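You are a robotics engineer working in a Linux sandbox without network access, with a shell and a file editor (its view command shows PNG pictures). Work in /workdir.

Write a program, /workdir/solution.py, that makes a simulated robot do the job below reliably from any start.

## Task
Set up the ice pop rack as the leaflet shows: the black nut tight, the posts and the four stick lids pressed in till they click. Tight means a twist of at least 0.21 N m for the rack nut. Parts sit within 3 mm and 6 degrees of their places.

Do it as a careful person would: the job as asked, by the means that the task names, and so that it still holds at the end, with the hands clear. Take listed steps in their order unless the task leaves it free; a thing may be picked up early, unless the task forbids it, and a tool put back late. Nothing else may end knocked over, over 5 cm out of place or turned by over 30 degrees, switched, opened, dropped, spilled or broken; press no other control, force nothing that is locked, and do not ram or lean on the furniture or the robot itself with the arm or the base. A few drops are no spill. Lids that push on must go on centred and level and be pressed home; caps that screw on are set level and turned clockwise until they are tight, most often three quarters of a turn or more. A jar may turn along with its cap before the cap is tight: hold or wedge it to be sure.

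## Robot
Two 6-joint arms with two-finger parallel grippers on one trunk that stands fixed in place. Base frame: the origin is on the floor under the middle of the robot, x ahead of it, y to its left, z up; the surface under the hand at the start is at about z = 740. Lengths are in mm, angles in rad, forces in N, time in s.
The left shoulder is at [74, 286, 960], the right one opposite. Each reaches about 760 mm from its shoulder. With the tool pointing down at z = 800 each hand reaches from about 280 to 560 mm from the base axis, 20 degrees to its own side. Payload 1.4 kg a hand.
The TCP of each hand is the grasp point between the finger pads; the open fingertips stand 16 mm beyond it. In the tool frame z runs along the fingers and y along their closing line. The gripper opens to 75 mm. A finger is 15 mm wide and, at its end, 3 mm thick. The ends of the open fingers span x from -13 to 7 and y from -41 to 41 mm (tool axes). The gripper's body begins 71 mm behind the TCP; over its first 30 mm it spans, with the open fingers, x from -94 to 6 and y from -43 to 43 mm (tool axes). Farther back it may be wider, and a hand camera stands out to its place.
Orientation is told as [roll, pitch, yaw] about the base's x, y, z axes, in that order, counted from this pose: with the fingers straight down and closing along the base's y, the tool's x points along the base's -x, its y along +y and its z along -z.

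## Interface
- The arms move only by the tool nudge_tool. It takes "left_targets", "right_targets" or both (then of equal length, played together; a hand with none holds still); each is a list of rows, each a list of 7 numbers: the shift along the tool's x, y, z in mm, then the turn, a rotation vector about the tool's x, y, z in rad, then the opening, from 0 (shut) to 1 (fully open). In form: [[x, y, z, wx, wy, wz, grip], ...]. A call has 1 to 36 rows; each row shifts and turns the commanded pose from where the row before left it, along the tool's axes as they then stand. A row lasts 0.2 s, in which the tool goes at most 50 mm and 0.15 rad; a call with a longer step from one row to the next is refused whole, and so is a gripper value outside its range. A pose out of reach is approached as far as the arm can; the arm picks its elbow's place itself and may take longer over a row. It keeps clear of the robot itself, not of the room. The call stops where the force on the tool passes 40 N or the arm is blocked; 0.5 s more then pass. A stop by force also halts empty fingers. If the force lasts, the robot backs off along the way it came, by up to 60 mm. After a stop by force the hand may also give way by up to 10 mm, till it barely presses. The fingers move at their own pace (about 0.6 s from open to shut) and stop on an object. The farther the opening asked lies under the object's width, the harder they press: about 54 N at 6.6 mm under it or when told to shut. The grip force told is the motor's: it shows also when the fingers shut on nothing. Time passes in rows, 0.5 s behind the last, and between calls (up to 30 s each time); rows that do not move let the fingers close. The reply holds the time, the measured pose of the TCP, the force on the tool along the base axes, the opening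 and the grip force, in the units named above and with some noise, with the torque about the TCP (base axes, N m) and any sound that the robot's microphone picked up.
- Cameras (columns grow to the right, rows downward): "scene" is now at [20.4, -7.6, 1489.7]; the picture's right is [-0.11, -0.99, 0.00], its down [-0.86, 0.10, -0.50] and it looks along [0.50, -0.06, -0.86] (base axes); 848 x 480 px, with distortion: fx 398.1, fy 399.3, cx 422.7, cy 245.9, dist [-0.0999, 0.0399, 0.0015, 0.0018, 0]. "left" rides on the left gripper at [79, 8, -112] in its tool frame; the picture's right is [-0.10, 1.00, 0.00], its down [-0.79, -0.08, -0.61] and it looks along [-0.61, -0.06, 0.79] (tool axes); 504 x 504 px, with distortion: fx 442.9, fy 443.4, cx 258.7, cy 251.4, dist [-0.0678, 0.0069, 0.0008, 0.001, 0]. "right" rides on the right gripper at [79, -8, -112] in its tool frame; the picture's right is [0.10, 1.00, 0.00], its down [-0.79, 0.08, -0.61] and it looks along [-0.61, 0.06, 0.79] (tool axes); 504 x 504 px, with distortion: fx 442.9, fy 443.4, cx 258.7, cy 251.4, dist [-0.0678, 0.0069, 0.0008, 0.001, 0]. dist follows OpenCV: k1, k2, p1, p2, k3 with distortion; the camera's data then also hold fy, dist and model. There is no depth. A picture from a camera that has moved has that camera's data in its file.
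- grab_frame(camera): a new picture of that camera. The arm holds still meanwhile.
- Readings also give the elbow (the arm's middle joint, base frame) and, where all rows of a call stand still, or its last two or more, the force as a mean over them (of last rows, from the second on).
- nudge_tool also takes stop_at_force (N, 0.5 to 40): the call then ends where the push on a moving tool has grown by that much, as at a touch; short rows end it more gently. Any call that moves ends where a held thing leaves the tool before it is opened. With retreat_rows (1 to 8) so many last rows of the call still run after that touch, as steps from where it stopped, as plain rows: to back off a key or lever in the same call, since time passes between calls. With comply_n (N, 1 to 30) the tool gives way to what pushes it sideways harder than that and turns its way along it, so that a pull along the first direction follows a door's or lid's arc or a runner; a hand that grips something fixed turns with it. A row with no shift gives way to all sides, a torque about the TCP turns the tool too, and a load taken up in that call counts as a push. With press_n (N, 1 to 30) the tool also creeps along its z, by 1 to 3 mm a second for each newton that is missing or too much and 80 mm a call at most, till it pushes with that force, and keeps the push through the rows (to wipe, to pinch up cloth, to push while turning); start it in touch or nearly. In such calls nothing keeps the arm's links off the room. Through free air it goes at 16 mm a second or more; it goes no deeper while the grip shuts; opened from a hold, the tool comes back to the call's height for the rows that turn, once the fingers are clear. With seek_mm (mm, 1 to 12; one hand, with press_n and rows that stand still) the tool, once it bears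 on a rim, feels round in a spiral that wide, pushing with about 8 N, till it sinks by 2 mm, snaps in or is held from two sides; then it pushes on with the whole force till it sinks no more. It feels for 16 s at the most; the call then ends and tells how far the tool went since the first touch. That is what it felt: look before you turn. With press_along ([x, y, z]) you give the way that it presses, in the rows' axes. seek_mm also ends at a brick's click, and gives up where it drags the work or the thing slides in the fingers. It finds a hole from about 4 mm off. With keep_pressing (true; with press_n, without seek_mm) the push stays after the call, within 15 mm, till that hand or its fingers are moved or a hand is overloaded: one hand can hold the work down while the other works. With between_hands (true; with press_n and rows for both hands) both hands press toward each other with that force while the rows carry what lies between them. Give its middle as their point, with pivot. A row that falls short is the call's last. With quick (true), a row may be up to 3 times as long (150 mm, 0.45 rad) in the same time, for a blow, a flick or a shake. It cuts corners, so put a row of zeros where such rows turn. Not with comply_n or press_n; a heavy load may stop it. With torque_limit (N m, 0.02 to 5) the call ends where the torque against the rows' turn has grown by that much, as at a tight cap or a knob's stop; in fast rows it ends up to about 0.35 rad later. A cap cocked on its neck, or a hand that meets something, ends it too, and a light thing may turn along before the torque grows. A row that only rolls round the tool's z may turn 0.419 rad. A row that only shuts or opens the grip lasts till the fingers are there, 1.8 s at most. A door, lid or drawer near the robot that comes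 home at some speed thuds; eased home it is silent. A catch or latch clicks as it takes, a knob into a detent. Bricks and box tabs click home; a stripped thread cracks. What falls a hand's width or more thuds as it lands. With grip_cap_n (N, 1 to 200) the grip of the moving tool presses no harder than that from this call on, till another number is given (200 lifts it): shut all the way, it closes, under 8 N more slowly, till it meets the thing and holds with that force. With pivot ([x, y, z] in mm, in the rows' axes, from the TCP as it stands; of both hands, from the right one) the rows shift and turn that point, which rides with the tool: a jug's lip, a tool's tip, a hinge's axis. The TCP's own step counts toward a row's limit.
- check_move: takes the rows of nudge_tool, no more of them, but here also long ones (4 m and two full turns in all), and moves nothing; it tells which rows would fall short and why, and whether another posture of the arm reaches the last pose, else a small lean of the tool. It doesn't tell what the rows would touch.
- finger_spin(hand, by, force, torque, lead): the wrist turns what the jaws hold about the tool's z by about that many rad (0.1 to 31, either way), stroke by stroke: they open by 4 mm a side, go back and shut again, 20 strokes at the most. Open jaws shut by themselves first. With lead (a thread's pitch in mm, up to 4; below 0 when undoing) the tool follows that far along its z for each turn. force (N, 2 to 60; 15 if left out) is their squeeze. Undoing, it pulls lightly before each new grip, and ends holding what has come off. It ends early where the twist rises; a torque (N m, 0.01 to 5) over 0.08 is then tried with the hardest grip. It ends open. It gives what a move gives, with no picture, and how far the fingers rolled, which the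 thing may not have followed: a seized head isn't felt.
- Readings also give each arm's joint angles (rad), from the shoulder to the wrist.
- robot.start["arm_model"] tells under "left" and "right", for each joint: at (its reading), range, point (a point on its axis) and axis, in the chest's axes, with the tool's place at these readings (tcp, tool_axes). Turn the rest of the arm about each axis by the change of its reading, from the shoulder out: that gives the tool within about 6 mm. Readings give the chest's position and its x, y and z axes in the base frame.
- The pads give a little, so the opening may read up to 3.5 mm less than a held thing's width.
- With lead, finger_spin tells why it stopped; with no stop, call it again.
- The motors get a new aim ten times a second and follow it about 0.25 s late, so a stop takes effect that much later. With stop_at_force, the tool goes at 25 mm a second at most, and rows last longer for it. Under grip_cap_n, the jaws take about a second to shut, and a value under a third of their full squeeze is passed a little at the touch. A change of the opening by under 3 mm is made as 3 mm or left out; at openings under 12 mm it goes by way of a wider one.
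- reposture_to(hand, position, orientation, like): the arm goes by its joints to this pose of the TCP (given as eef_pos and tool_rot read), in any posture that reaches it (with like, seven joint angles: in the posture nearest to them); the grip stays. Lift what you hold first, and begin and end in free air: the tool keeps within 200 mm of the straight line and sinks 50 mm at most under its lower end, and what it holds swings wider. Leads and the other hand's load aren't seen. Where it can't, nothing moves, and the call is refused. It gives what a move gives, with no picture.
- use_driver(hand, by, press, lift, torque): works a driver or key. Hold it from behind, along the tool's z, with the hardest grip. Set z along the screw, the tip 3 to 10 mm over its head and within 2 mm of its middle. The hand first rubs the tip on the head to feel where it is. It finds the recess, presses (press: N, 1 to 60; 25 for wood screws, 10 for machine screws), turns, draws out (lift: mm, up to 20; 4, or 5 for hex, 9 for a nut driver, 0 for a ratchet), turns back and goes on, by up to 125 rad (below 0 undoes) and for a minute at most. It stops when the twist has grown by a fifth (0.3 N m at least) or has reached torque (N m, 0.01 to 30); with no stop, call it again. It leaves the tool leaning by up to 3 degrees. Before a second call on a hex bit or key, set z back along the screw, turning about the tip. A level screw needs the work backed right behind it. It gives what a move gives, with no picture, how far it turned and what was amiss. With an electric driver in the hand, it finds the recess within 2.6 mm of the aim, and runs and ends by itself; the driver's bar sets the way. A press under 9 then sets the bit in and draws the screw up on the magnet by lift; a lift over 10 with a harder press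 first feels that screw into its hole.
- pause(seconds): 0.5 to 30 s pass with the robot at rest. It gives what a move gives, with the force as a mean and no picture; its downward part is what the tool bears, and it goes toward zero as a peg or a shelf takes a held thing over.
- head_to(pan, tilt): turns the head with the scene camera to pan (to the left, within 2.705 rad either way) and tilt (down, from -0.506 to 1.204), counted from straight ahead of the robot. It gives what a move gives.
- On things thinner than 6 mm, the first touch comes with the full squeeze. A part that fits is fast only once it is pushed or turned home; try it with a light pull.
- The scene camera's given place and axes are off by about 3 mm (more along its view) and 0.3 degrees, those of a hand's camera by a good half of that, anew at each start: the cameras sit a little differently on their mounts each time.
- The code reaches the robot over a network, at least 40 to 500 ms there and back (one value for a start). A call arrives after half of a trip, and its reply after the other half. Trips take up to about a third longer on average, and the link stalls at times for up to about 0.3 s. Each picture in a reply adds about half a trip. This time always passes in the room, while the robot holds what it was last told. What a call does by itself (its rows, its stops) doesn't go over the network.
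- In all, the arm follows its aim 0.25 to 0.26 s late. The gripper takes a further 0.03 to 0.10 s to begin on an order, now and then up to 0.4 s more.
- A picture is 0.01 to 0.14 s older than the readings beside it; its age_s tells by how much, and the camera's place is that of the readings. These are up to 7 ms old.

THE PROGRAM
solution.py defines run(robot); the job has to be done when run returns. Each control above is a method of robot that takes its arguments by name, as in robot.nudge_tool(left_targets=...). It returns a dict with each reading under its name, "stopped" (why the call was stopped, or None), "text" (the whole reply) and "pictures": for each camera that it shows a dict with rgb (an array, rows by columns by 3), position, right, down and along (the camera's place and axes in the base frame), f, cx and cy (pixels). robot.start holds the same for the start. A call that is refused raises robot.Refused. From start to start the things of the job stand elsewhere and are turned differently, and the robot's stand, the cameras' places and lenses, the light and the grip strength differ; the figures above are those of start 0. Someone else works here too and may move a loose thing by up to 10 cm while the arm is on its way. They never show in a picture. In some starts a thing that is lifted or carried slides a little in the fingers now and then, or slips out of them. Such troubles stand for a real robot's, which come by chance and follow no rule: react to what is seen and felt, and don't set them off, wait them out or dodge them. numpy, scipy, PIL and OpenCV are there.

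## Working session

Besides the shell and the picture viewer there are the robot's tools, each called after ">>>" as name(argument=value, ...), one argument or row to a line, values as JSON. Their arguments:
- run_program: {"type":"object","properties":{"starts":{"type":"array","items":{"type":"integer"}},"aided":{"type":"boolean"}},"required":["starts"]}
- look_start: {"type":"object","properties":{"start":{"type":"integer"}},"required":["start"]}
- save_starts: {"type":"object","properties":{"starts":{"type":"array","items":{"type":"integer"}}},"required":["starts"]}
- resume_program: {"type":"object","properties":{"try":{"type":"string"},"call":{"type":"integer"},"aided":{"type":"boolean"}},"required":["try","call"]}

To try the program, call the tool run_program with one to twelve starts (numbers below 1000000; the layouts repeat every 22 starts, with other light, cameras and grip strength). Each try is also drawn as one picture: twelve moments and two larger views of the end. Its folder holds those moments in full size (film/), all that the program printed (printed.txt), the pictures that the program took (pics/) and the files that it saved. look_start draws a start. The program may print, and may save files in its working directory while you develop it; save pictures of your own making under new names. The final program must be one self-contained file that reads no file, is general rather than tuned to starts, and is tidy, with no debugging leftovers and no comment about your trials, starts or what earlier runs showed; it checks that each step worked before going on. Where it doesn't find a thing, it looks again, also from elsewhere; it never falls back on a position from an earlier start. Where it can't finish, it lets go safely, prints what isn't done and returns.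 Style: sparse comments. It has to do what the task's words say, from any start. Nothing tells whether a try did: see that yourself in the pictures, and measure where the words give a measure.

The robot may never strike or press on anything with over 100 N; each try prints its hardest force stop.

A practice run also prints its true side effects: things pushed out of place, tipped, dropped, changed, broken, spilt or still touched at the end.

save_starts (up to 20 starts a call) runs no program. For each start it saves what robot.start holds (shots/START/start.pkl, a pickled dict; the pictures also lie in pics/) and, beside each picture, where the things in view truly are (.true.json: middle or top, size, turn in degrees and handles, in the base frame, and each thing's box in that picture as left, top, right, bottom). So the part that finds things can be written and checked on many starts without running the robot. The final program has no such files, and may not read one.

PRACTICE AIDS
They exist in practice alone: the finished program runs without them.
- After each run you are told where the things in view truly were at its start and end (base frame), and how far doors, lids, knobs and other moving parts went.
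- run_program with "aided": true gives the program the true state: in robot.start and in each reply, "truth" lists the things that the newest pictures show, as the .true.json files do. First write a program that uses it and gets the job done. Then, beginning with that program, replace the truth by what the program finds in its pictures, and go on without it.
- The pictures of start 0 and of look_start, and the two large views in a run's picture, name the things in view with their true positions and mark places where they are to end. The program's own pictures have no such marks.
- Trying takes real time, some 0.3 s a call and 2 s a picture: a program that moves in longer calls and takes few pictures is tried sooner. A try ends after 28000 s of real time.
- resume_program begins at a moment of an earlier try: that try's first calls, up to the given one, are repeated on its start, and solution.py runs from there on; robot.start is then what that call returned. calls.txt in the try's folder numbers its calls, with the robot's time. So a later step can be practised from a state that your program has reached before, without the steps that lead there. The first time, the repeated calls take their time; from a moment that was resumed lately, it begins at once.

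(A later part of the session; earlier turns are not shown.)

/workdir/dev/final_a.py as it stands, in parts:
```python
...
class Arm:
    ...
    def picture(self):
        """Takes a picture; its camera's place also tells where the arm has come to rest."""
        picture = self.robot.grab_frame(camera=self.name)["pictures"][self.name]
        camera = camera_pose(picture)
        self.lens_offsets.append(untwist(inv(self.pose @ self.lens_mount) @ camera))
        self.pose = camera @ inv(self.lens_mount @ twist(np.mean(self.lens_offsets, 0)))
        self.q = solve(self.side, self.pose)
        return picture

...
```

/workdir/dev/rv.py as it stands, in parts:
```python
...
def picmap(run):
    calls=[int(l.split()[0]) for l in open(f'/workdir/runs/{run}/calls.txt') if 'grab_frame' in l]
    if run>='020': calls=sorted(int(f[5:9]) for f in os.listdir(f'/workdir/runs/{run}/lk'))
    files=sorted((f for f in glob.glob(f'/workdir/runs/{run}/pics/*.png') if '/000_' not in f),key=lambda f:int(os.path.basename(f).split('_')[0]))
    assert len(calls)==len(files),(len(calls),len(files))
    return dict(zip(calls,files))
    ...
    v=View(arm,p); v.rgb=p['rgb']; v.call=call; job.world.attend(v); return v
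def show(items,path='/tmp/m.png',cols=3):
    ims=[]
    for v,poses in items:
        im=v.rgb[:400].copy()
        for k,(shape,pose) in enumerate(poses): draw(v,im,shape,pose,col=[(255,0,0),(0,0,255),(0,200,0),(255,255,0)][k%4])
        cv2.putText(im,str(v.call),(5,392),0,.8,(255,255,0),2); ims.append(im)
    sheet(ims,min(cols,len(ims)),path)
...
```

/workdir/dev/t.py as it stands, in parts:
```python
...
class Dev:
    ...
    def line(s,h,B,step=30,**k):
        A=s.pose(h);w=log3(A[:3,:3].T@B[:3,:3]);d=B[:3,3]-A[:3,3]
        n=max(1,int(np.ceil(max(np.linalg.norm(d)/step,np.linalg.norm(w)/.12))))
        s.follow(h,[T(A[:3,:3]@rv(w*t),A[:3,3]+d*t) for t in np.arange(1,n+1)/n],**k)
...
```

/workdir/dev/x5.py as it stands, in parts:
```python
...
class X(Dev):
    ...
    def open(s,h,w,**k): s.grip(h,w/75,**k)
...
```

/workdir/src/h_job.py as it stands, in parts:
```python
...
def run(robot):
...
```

View /workdir/runs/026_start105/film.png

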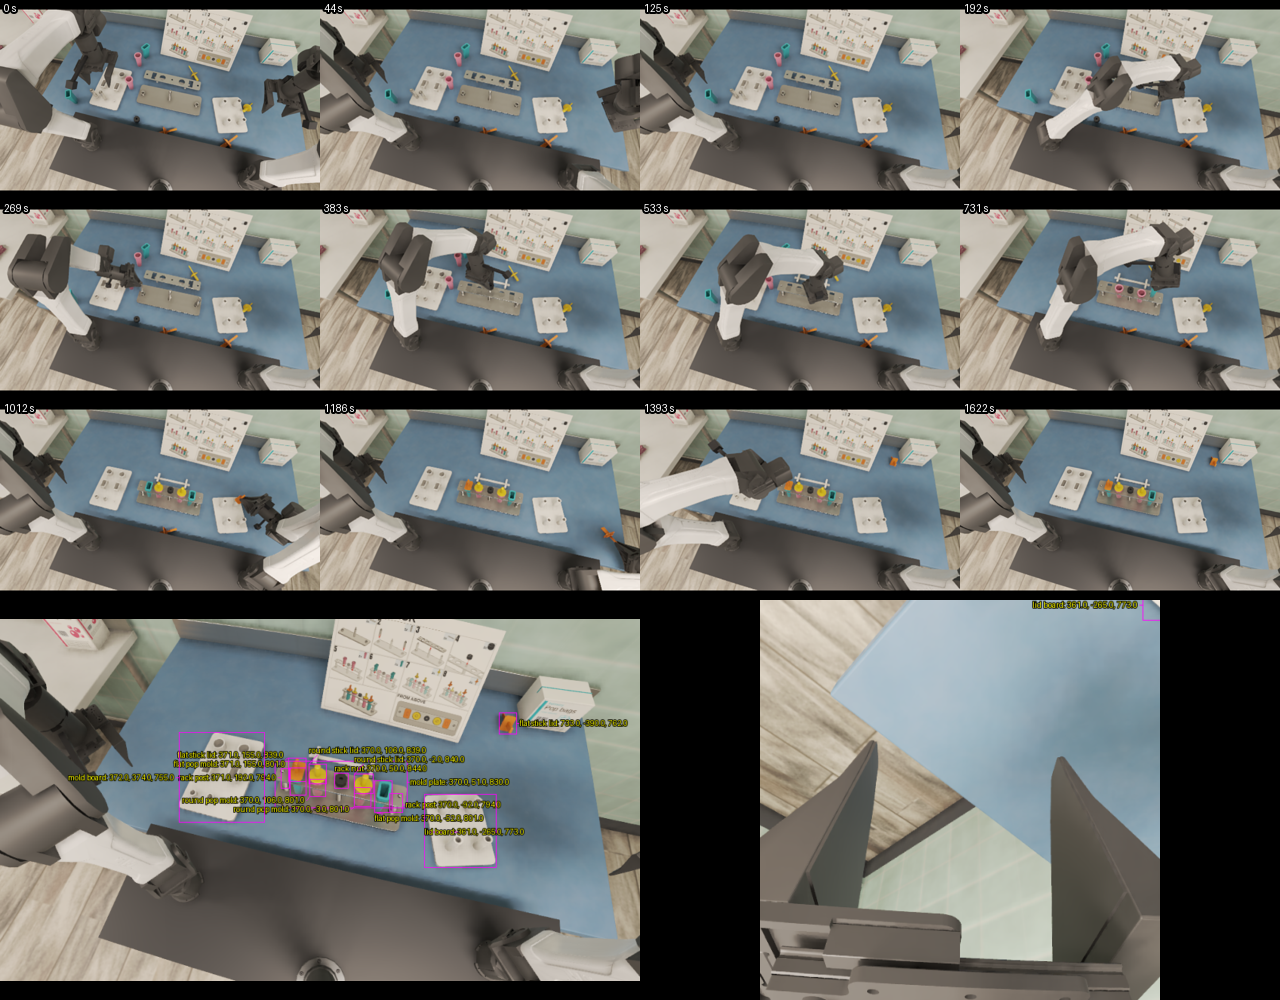

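View /workdir/runs/026_start106/film.png

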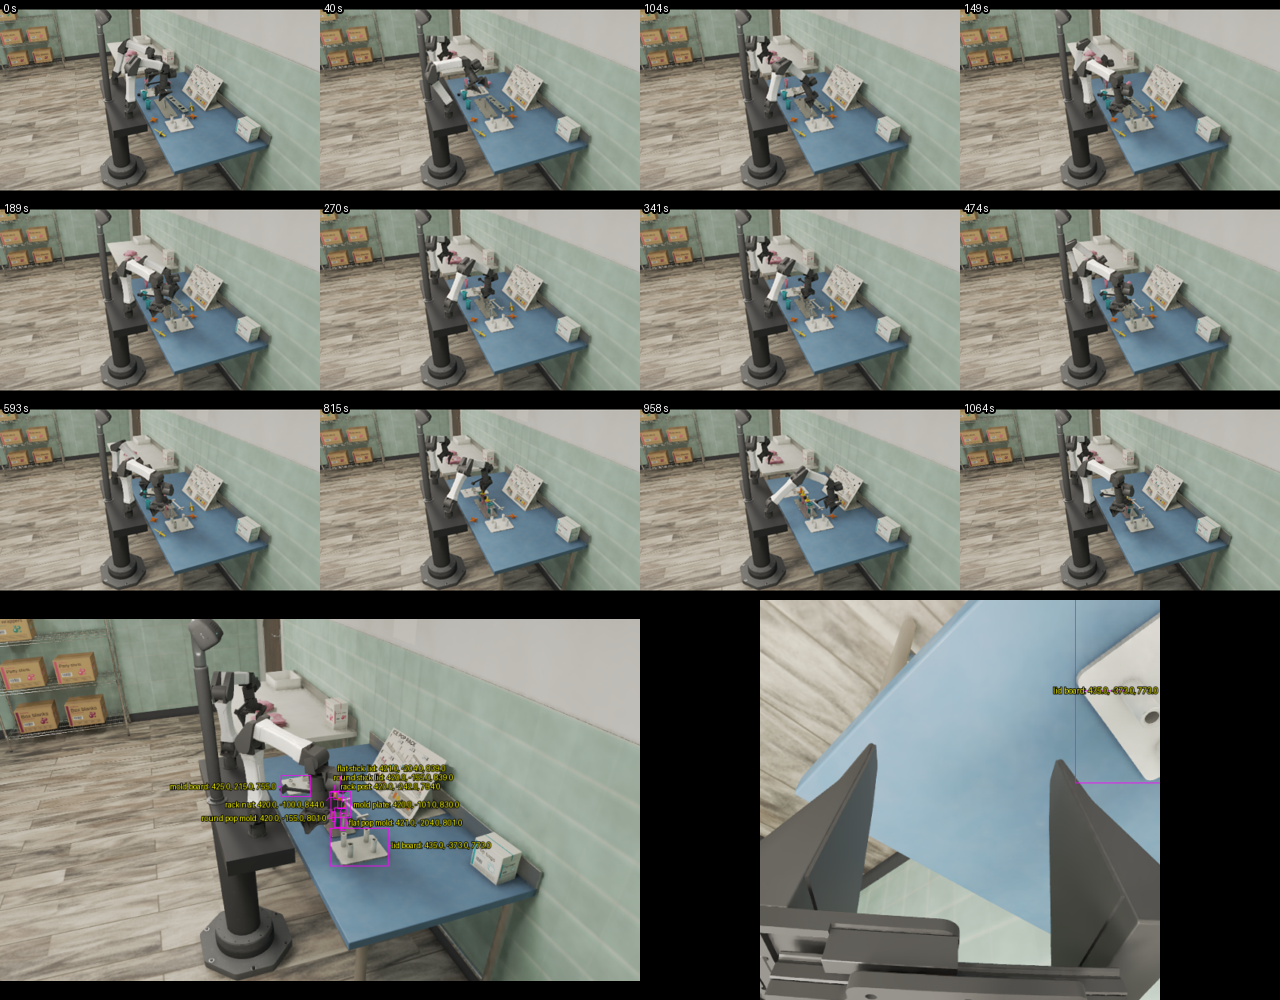

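```bash
cd /workdir/dev; cat > pm.py <<'EOF'
"montage of a clean run's own pictures: python pm.py RUN:first:last[:step] ..."
import sys, glob, os, cv2, numpy as np
ims = []
for spec in sys.argv[1:]:
    run, *r = spec.split(':'); r = [int(x) if x else None for x in r]
    files = sorted((f for f in glob.glob(f'/workdir/runs/{run}/pics/*.png') if '/000_' not in f), key=lambda f: int(os.path.basename(f).split('_')[0]))
    calls = [l.split() for l in open(f'/workdir/runs/{run}/calls.txt') if 'grab_frame' in l]
    for k in list(range(len(files)))[slice(*r)]:
        im = cv2.imread(files[k])[:390][::-1, ::-1].copy()
        cv2.putText(im, '%s #%d c%s %ss' % (run[9:], k, calls[k][0], calls[k][1][:-2]), (5, 22), 0, .75, (0, 255, 255), 2); ims.append(im)
cols = 3 if len(ims) <= 6 else 4 if len(ims) <= 16 else 6
while len(ims) % cols: ims.append(0 * ims[0])
m = np.vstack([np.hstack(ims[i:i + cols]) for i in range(0, len(ims), cols)])
k = min(1, 1600 / m.shape[1]); cv2.imwrite('/tmp/m.png', cv2.resize(m, None, fx=k, fy=k, interpolation=cv2.INTER_AREA))
EOF
python pm.py 026_start106:-8: 026_start107:-4:
```

```text
(no output)
```

View /tmp/m.png

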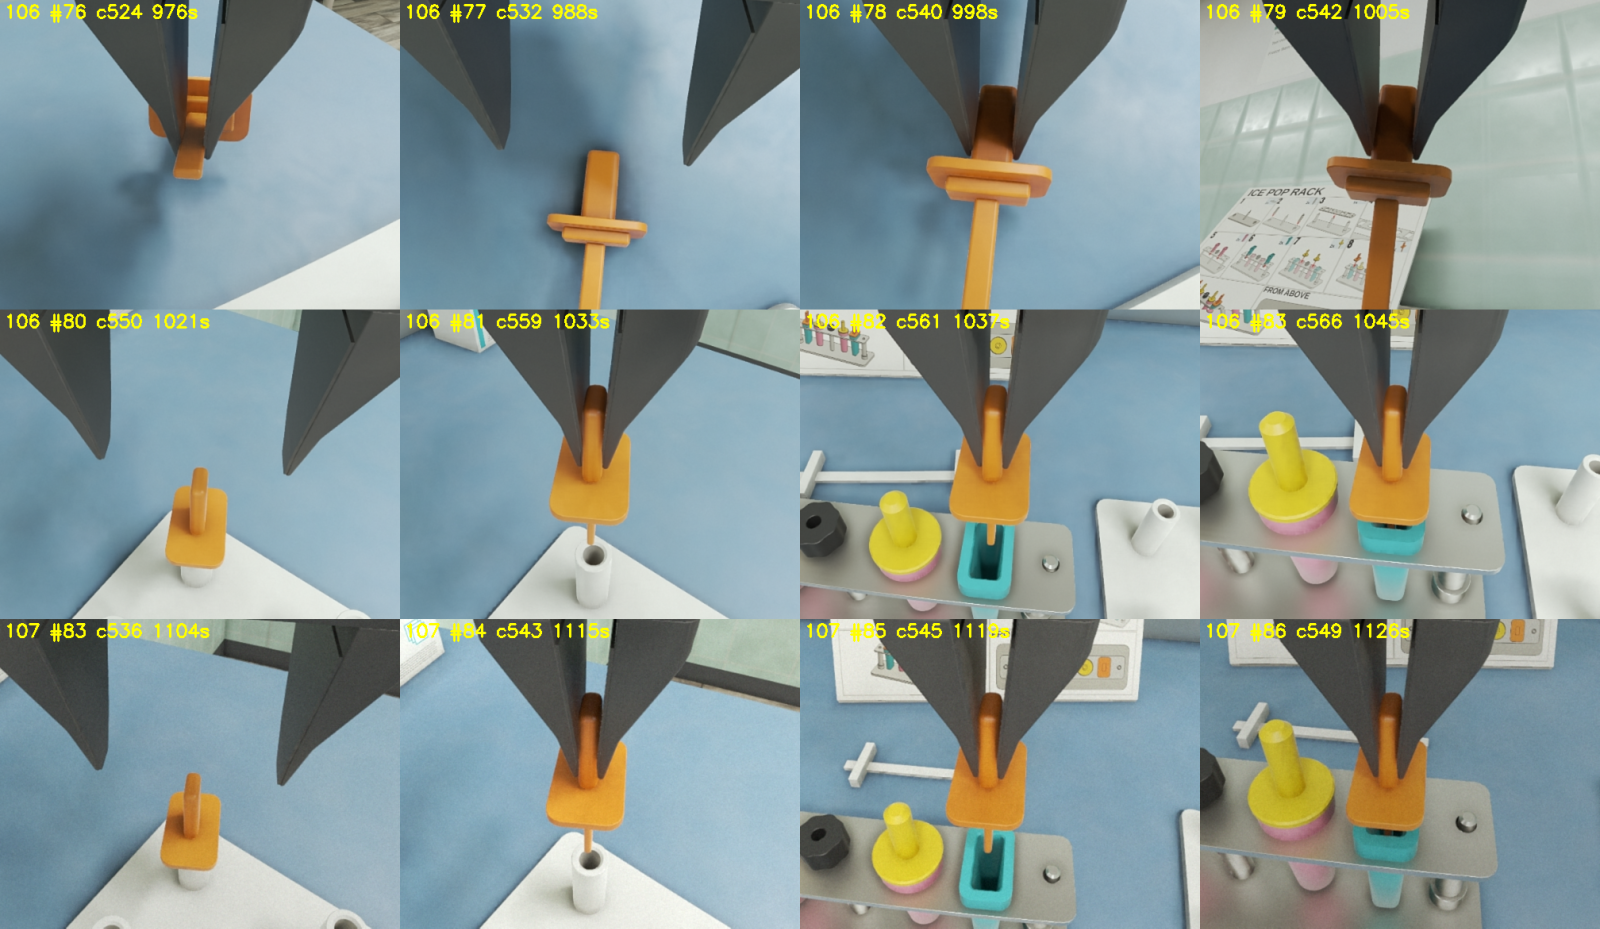

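```bash
cd /workdir/dev; python pm.py 026_start106:68:74 026_start107:72:78; cp /tmp/m.png /tmp/m1.png; grep -n grab_frame ../runs/026_start105/calls.txt | awk '$2>1100 && $2<1330' | cut -d: -f2 | awk '{printf "%s@%s ", $1, $2}'; python - <<'EOF'
calls=[l.split() for l in open('/workdir/runs/026_start105/calls.txt') if 'grab_frame' in l]
print([ (k,c[1]) for k,c in enumerate(calls) if 1150<float(c[1])<1300])
EOF
```

```text
478@1107.2 485@1118.8 487@1124.3 494@1135.4 508@1166.3 514@1176.0 516@1180.1 518@1187.1 525@1204.5 531@1214.2 535@1224.7 537@1231.0 539@1238.6 541@1241.8 543@1245.3 545@1248.6 548@1258.8 550@1266.2 552@1269.6 554@1273.3 556@1276.2 558@1280.2 561@1293.8 563@1296.8 565@1302.3 567@1307.7 570@1318.4 572@1322.3 574@1326.0 [(88, '1166.3'), (89, '1176.0'), (90, '1180.1'), (91, '1187.1'), (92, '1204.5'), (93, '1214.2'), (94, '1224.7'), (95, '1231.0'), (96, '1238.6'), (97, '1241.8'), (98, '1245.3'), (99, '1248.6'), (100, '1258.8'), (101, '1266.2'), (102, '1269.6'), (103, '1273.3'), (104, '1276.2'), (105, '1280.2'), (106, '1293.8'), (107, '1296.8')]
```

View /tmp/m1.png

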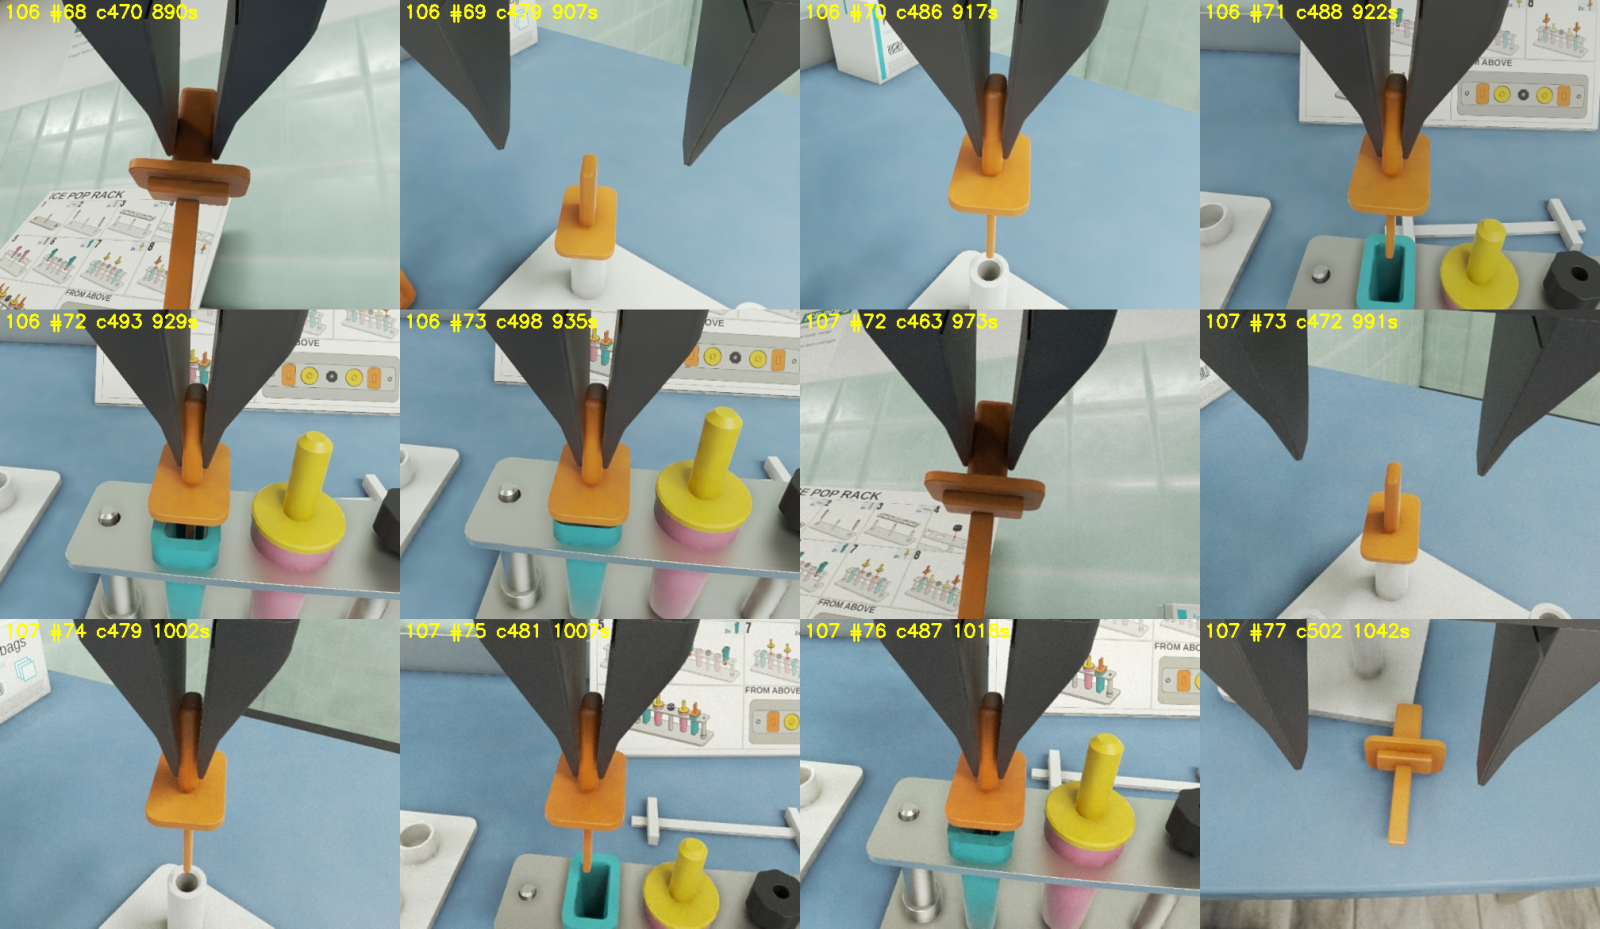

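```bash
cd /workdir/dev; python pm.py 026_start105:88:100; awk '$1>=512 && $1<=538' ../runs/026_start105/calls.txt | tr '\n' ';'
```

```text
512 1173.8 s nudge_tool;513 1175.6 s nudge_tool;514 1176.0 s grab_frame;515 1179.7 s nudge_tool;516 1180.1 s grab_frame;517 1186.4 s nudge_tool;518 1187.1 s grab_frame;519 1189.5 s nudge_tool;520 1191.4 s nudge_tool;521 1193.0 s nudge_tool;522 1194.3 s nudge_tool;523 1196.4 s nudge_tool;524 1204.1 s nudge_tool;525 1204.5 s grab_frame;526 1206.4 s nudge_tool;527 1208.5 s nudge_tool;528 1210.7 s nudge_tool;529 1212.0 s nudge_tool;530 1213.8 s nudge_tool;531 1214.2 s grab_frame;532 1218.4 s nudge_tool;533 1219.8 s nudge_tool;534 1224.2 s nudge_tool;535 1224.7 s grab_frame;536 1230.5 s nudge_tool;537 1231.0 s grab_frame;538 1238.2 s nudge_tool;
```

View /tmp/m.png

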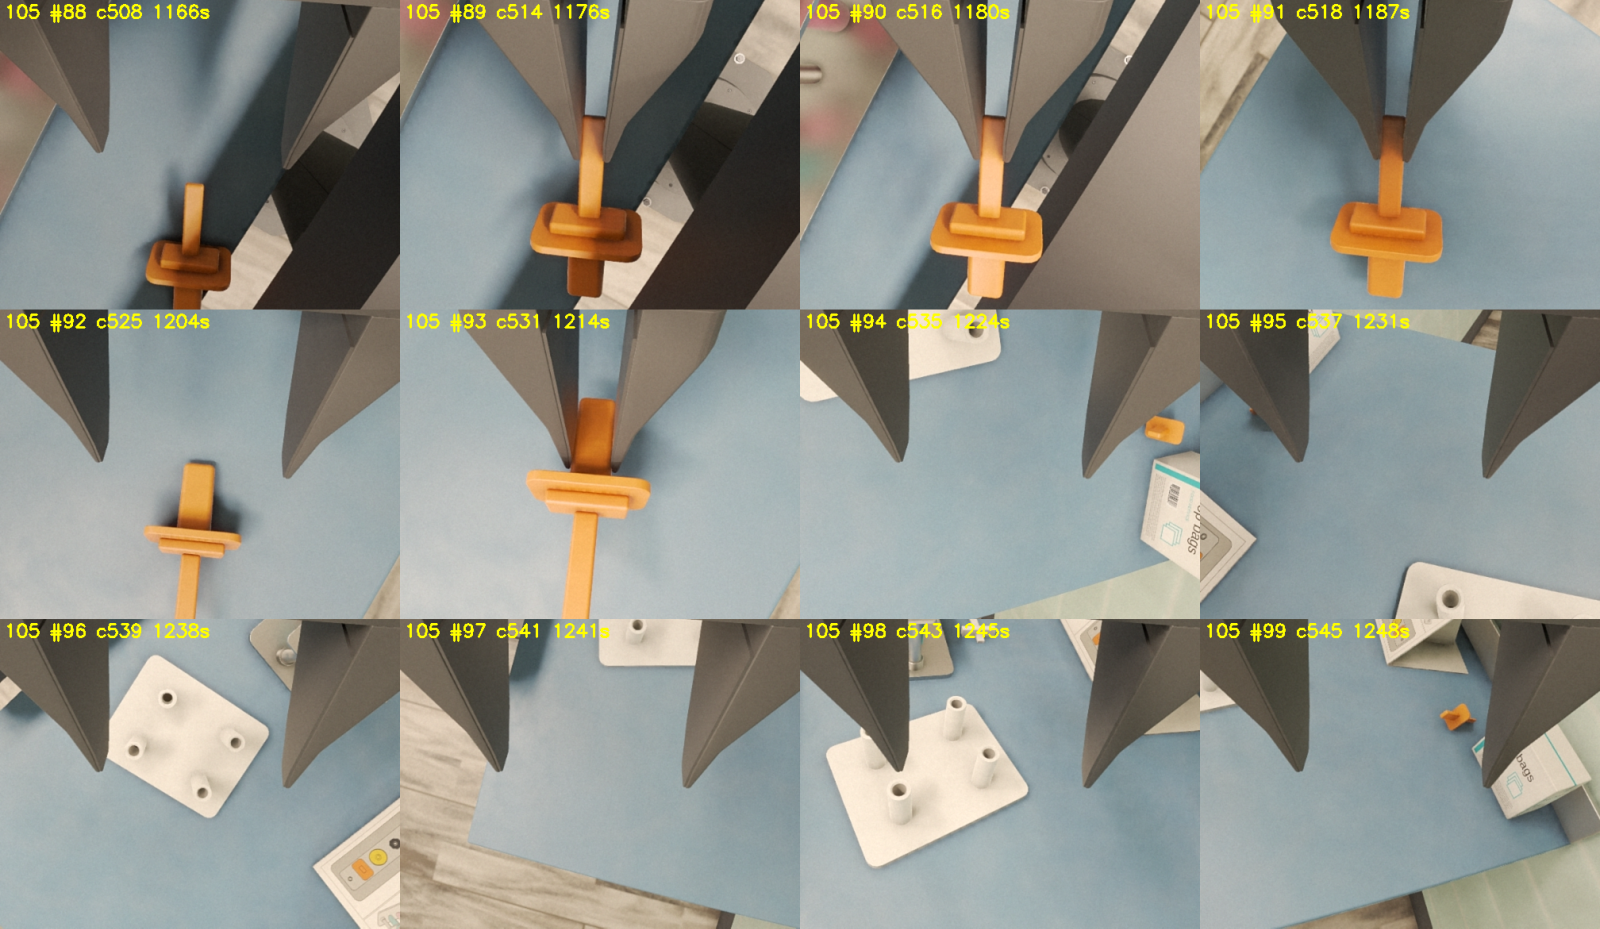

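View /workdir/runs/026_start100/film.png

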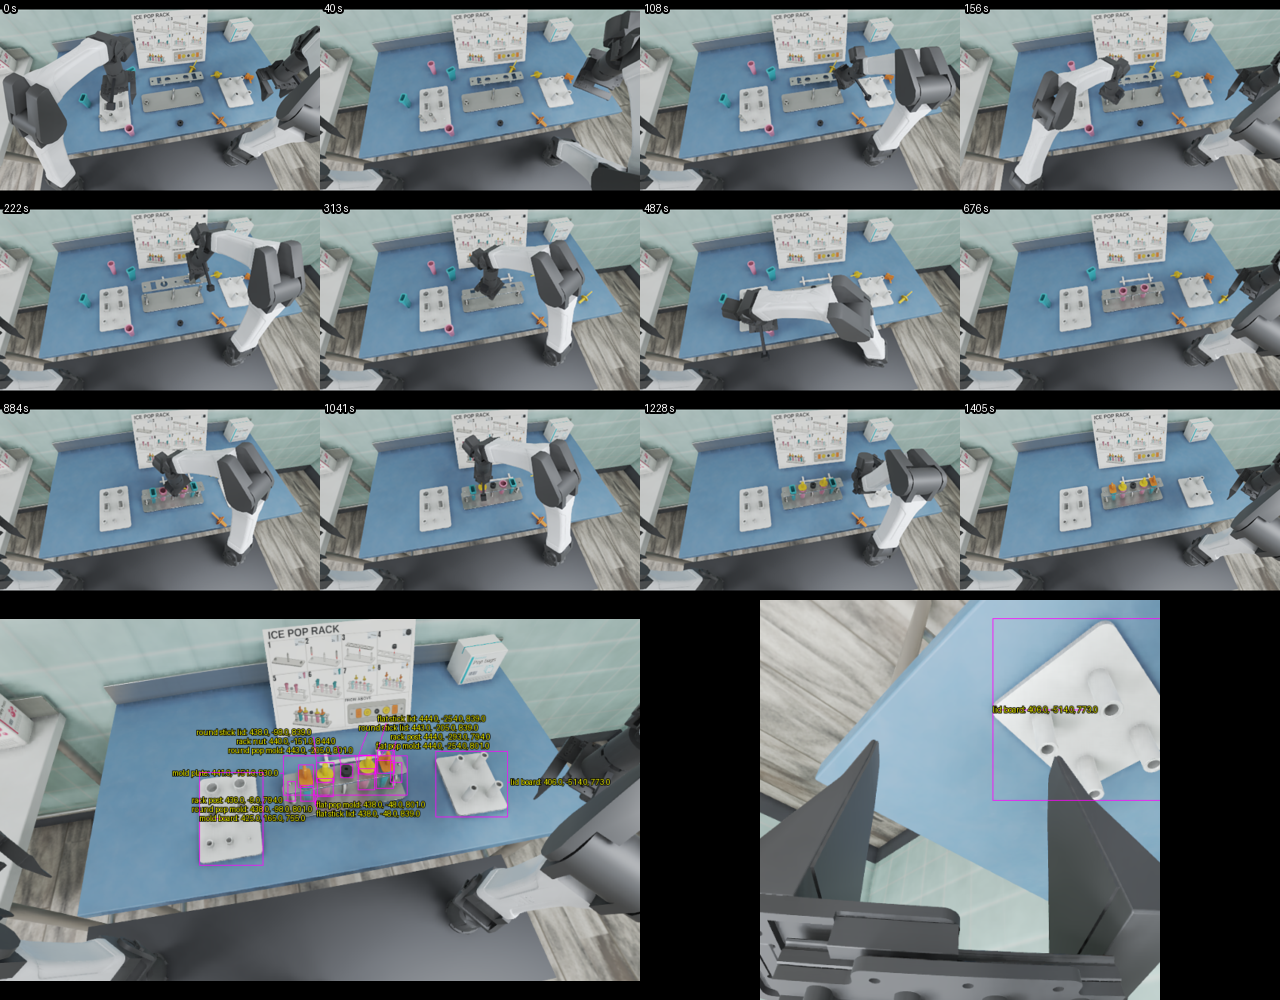

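```bash
cd /workdir; python - <<'EOF'
import cv2, glob, numpy as np
fs = sorted(glob.glob('runs/026_start100/film/*.png')); ims = []
for f in fs:
    im = cv2.imread(f); h, w = im.shape[:2]
    c = cv2.resize(im[int(.3*h):int(.68*h), int(.40*w):int(.70*w)], (400, 285), interpolation=cv2.INTER_CUBIC)
    cv2.line(c, (0, 215), (400, 160), (0, 0, 255), 1); cv2.putText(c, f.split('_')[-1][:-4], (5, 22), 0, .7, (0, 255, 255), 2); ims.append(c)
cv2.imwrite('/tmp/m1.png', np.vstack([np.hstack(ims[i:i+4]) for i in (0, 4, 8)]))
EOF
```

```text
(no output)
```

View /tmp/m1.png

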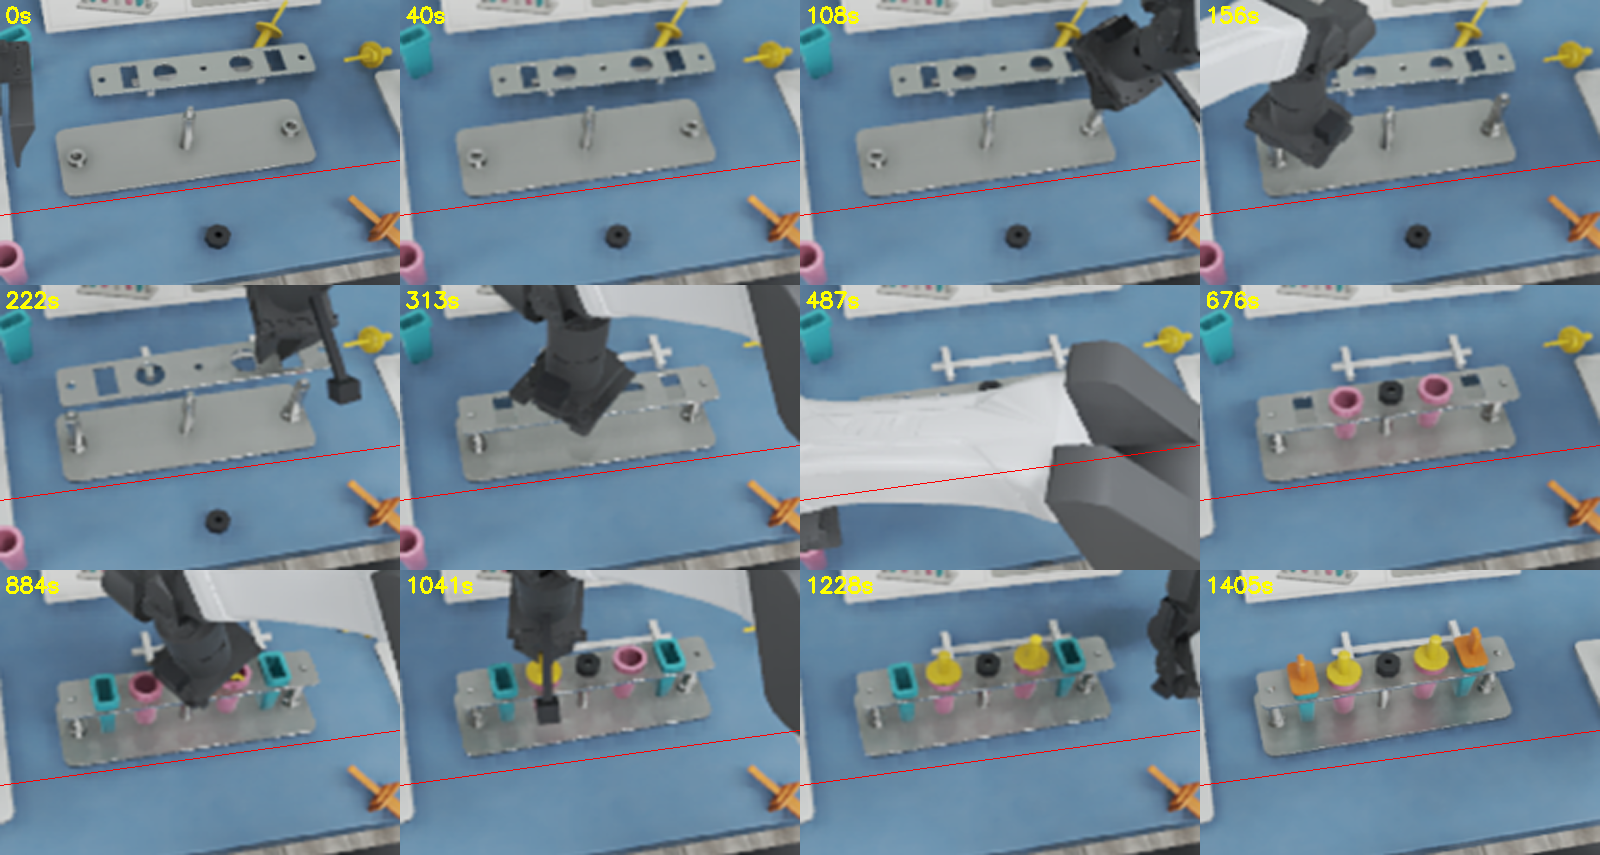

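```bash
cd /workdir; ls; cmp solution.py dev/final_a.py && echo same; wc -l solution.py; ls tries 2>/dev/null | tail -20
```

```text
dev
log.txt
pics
runs
shots
solution.py
src
start0
same
2407 solution.py
```

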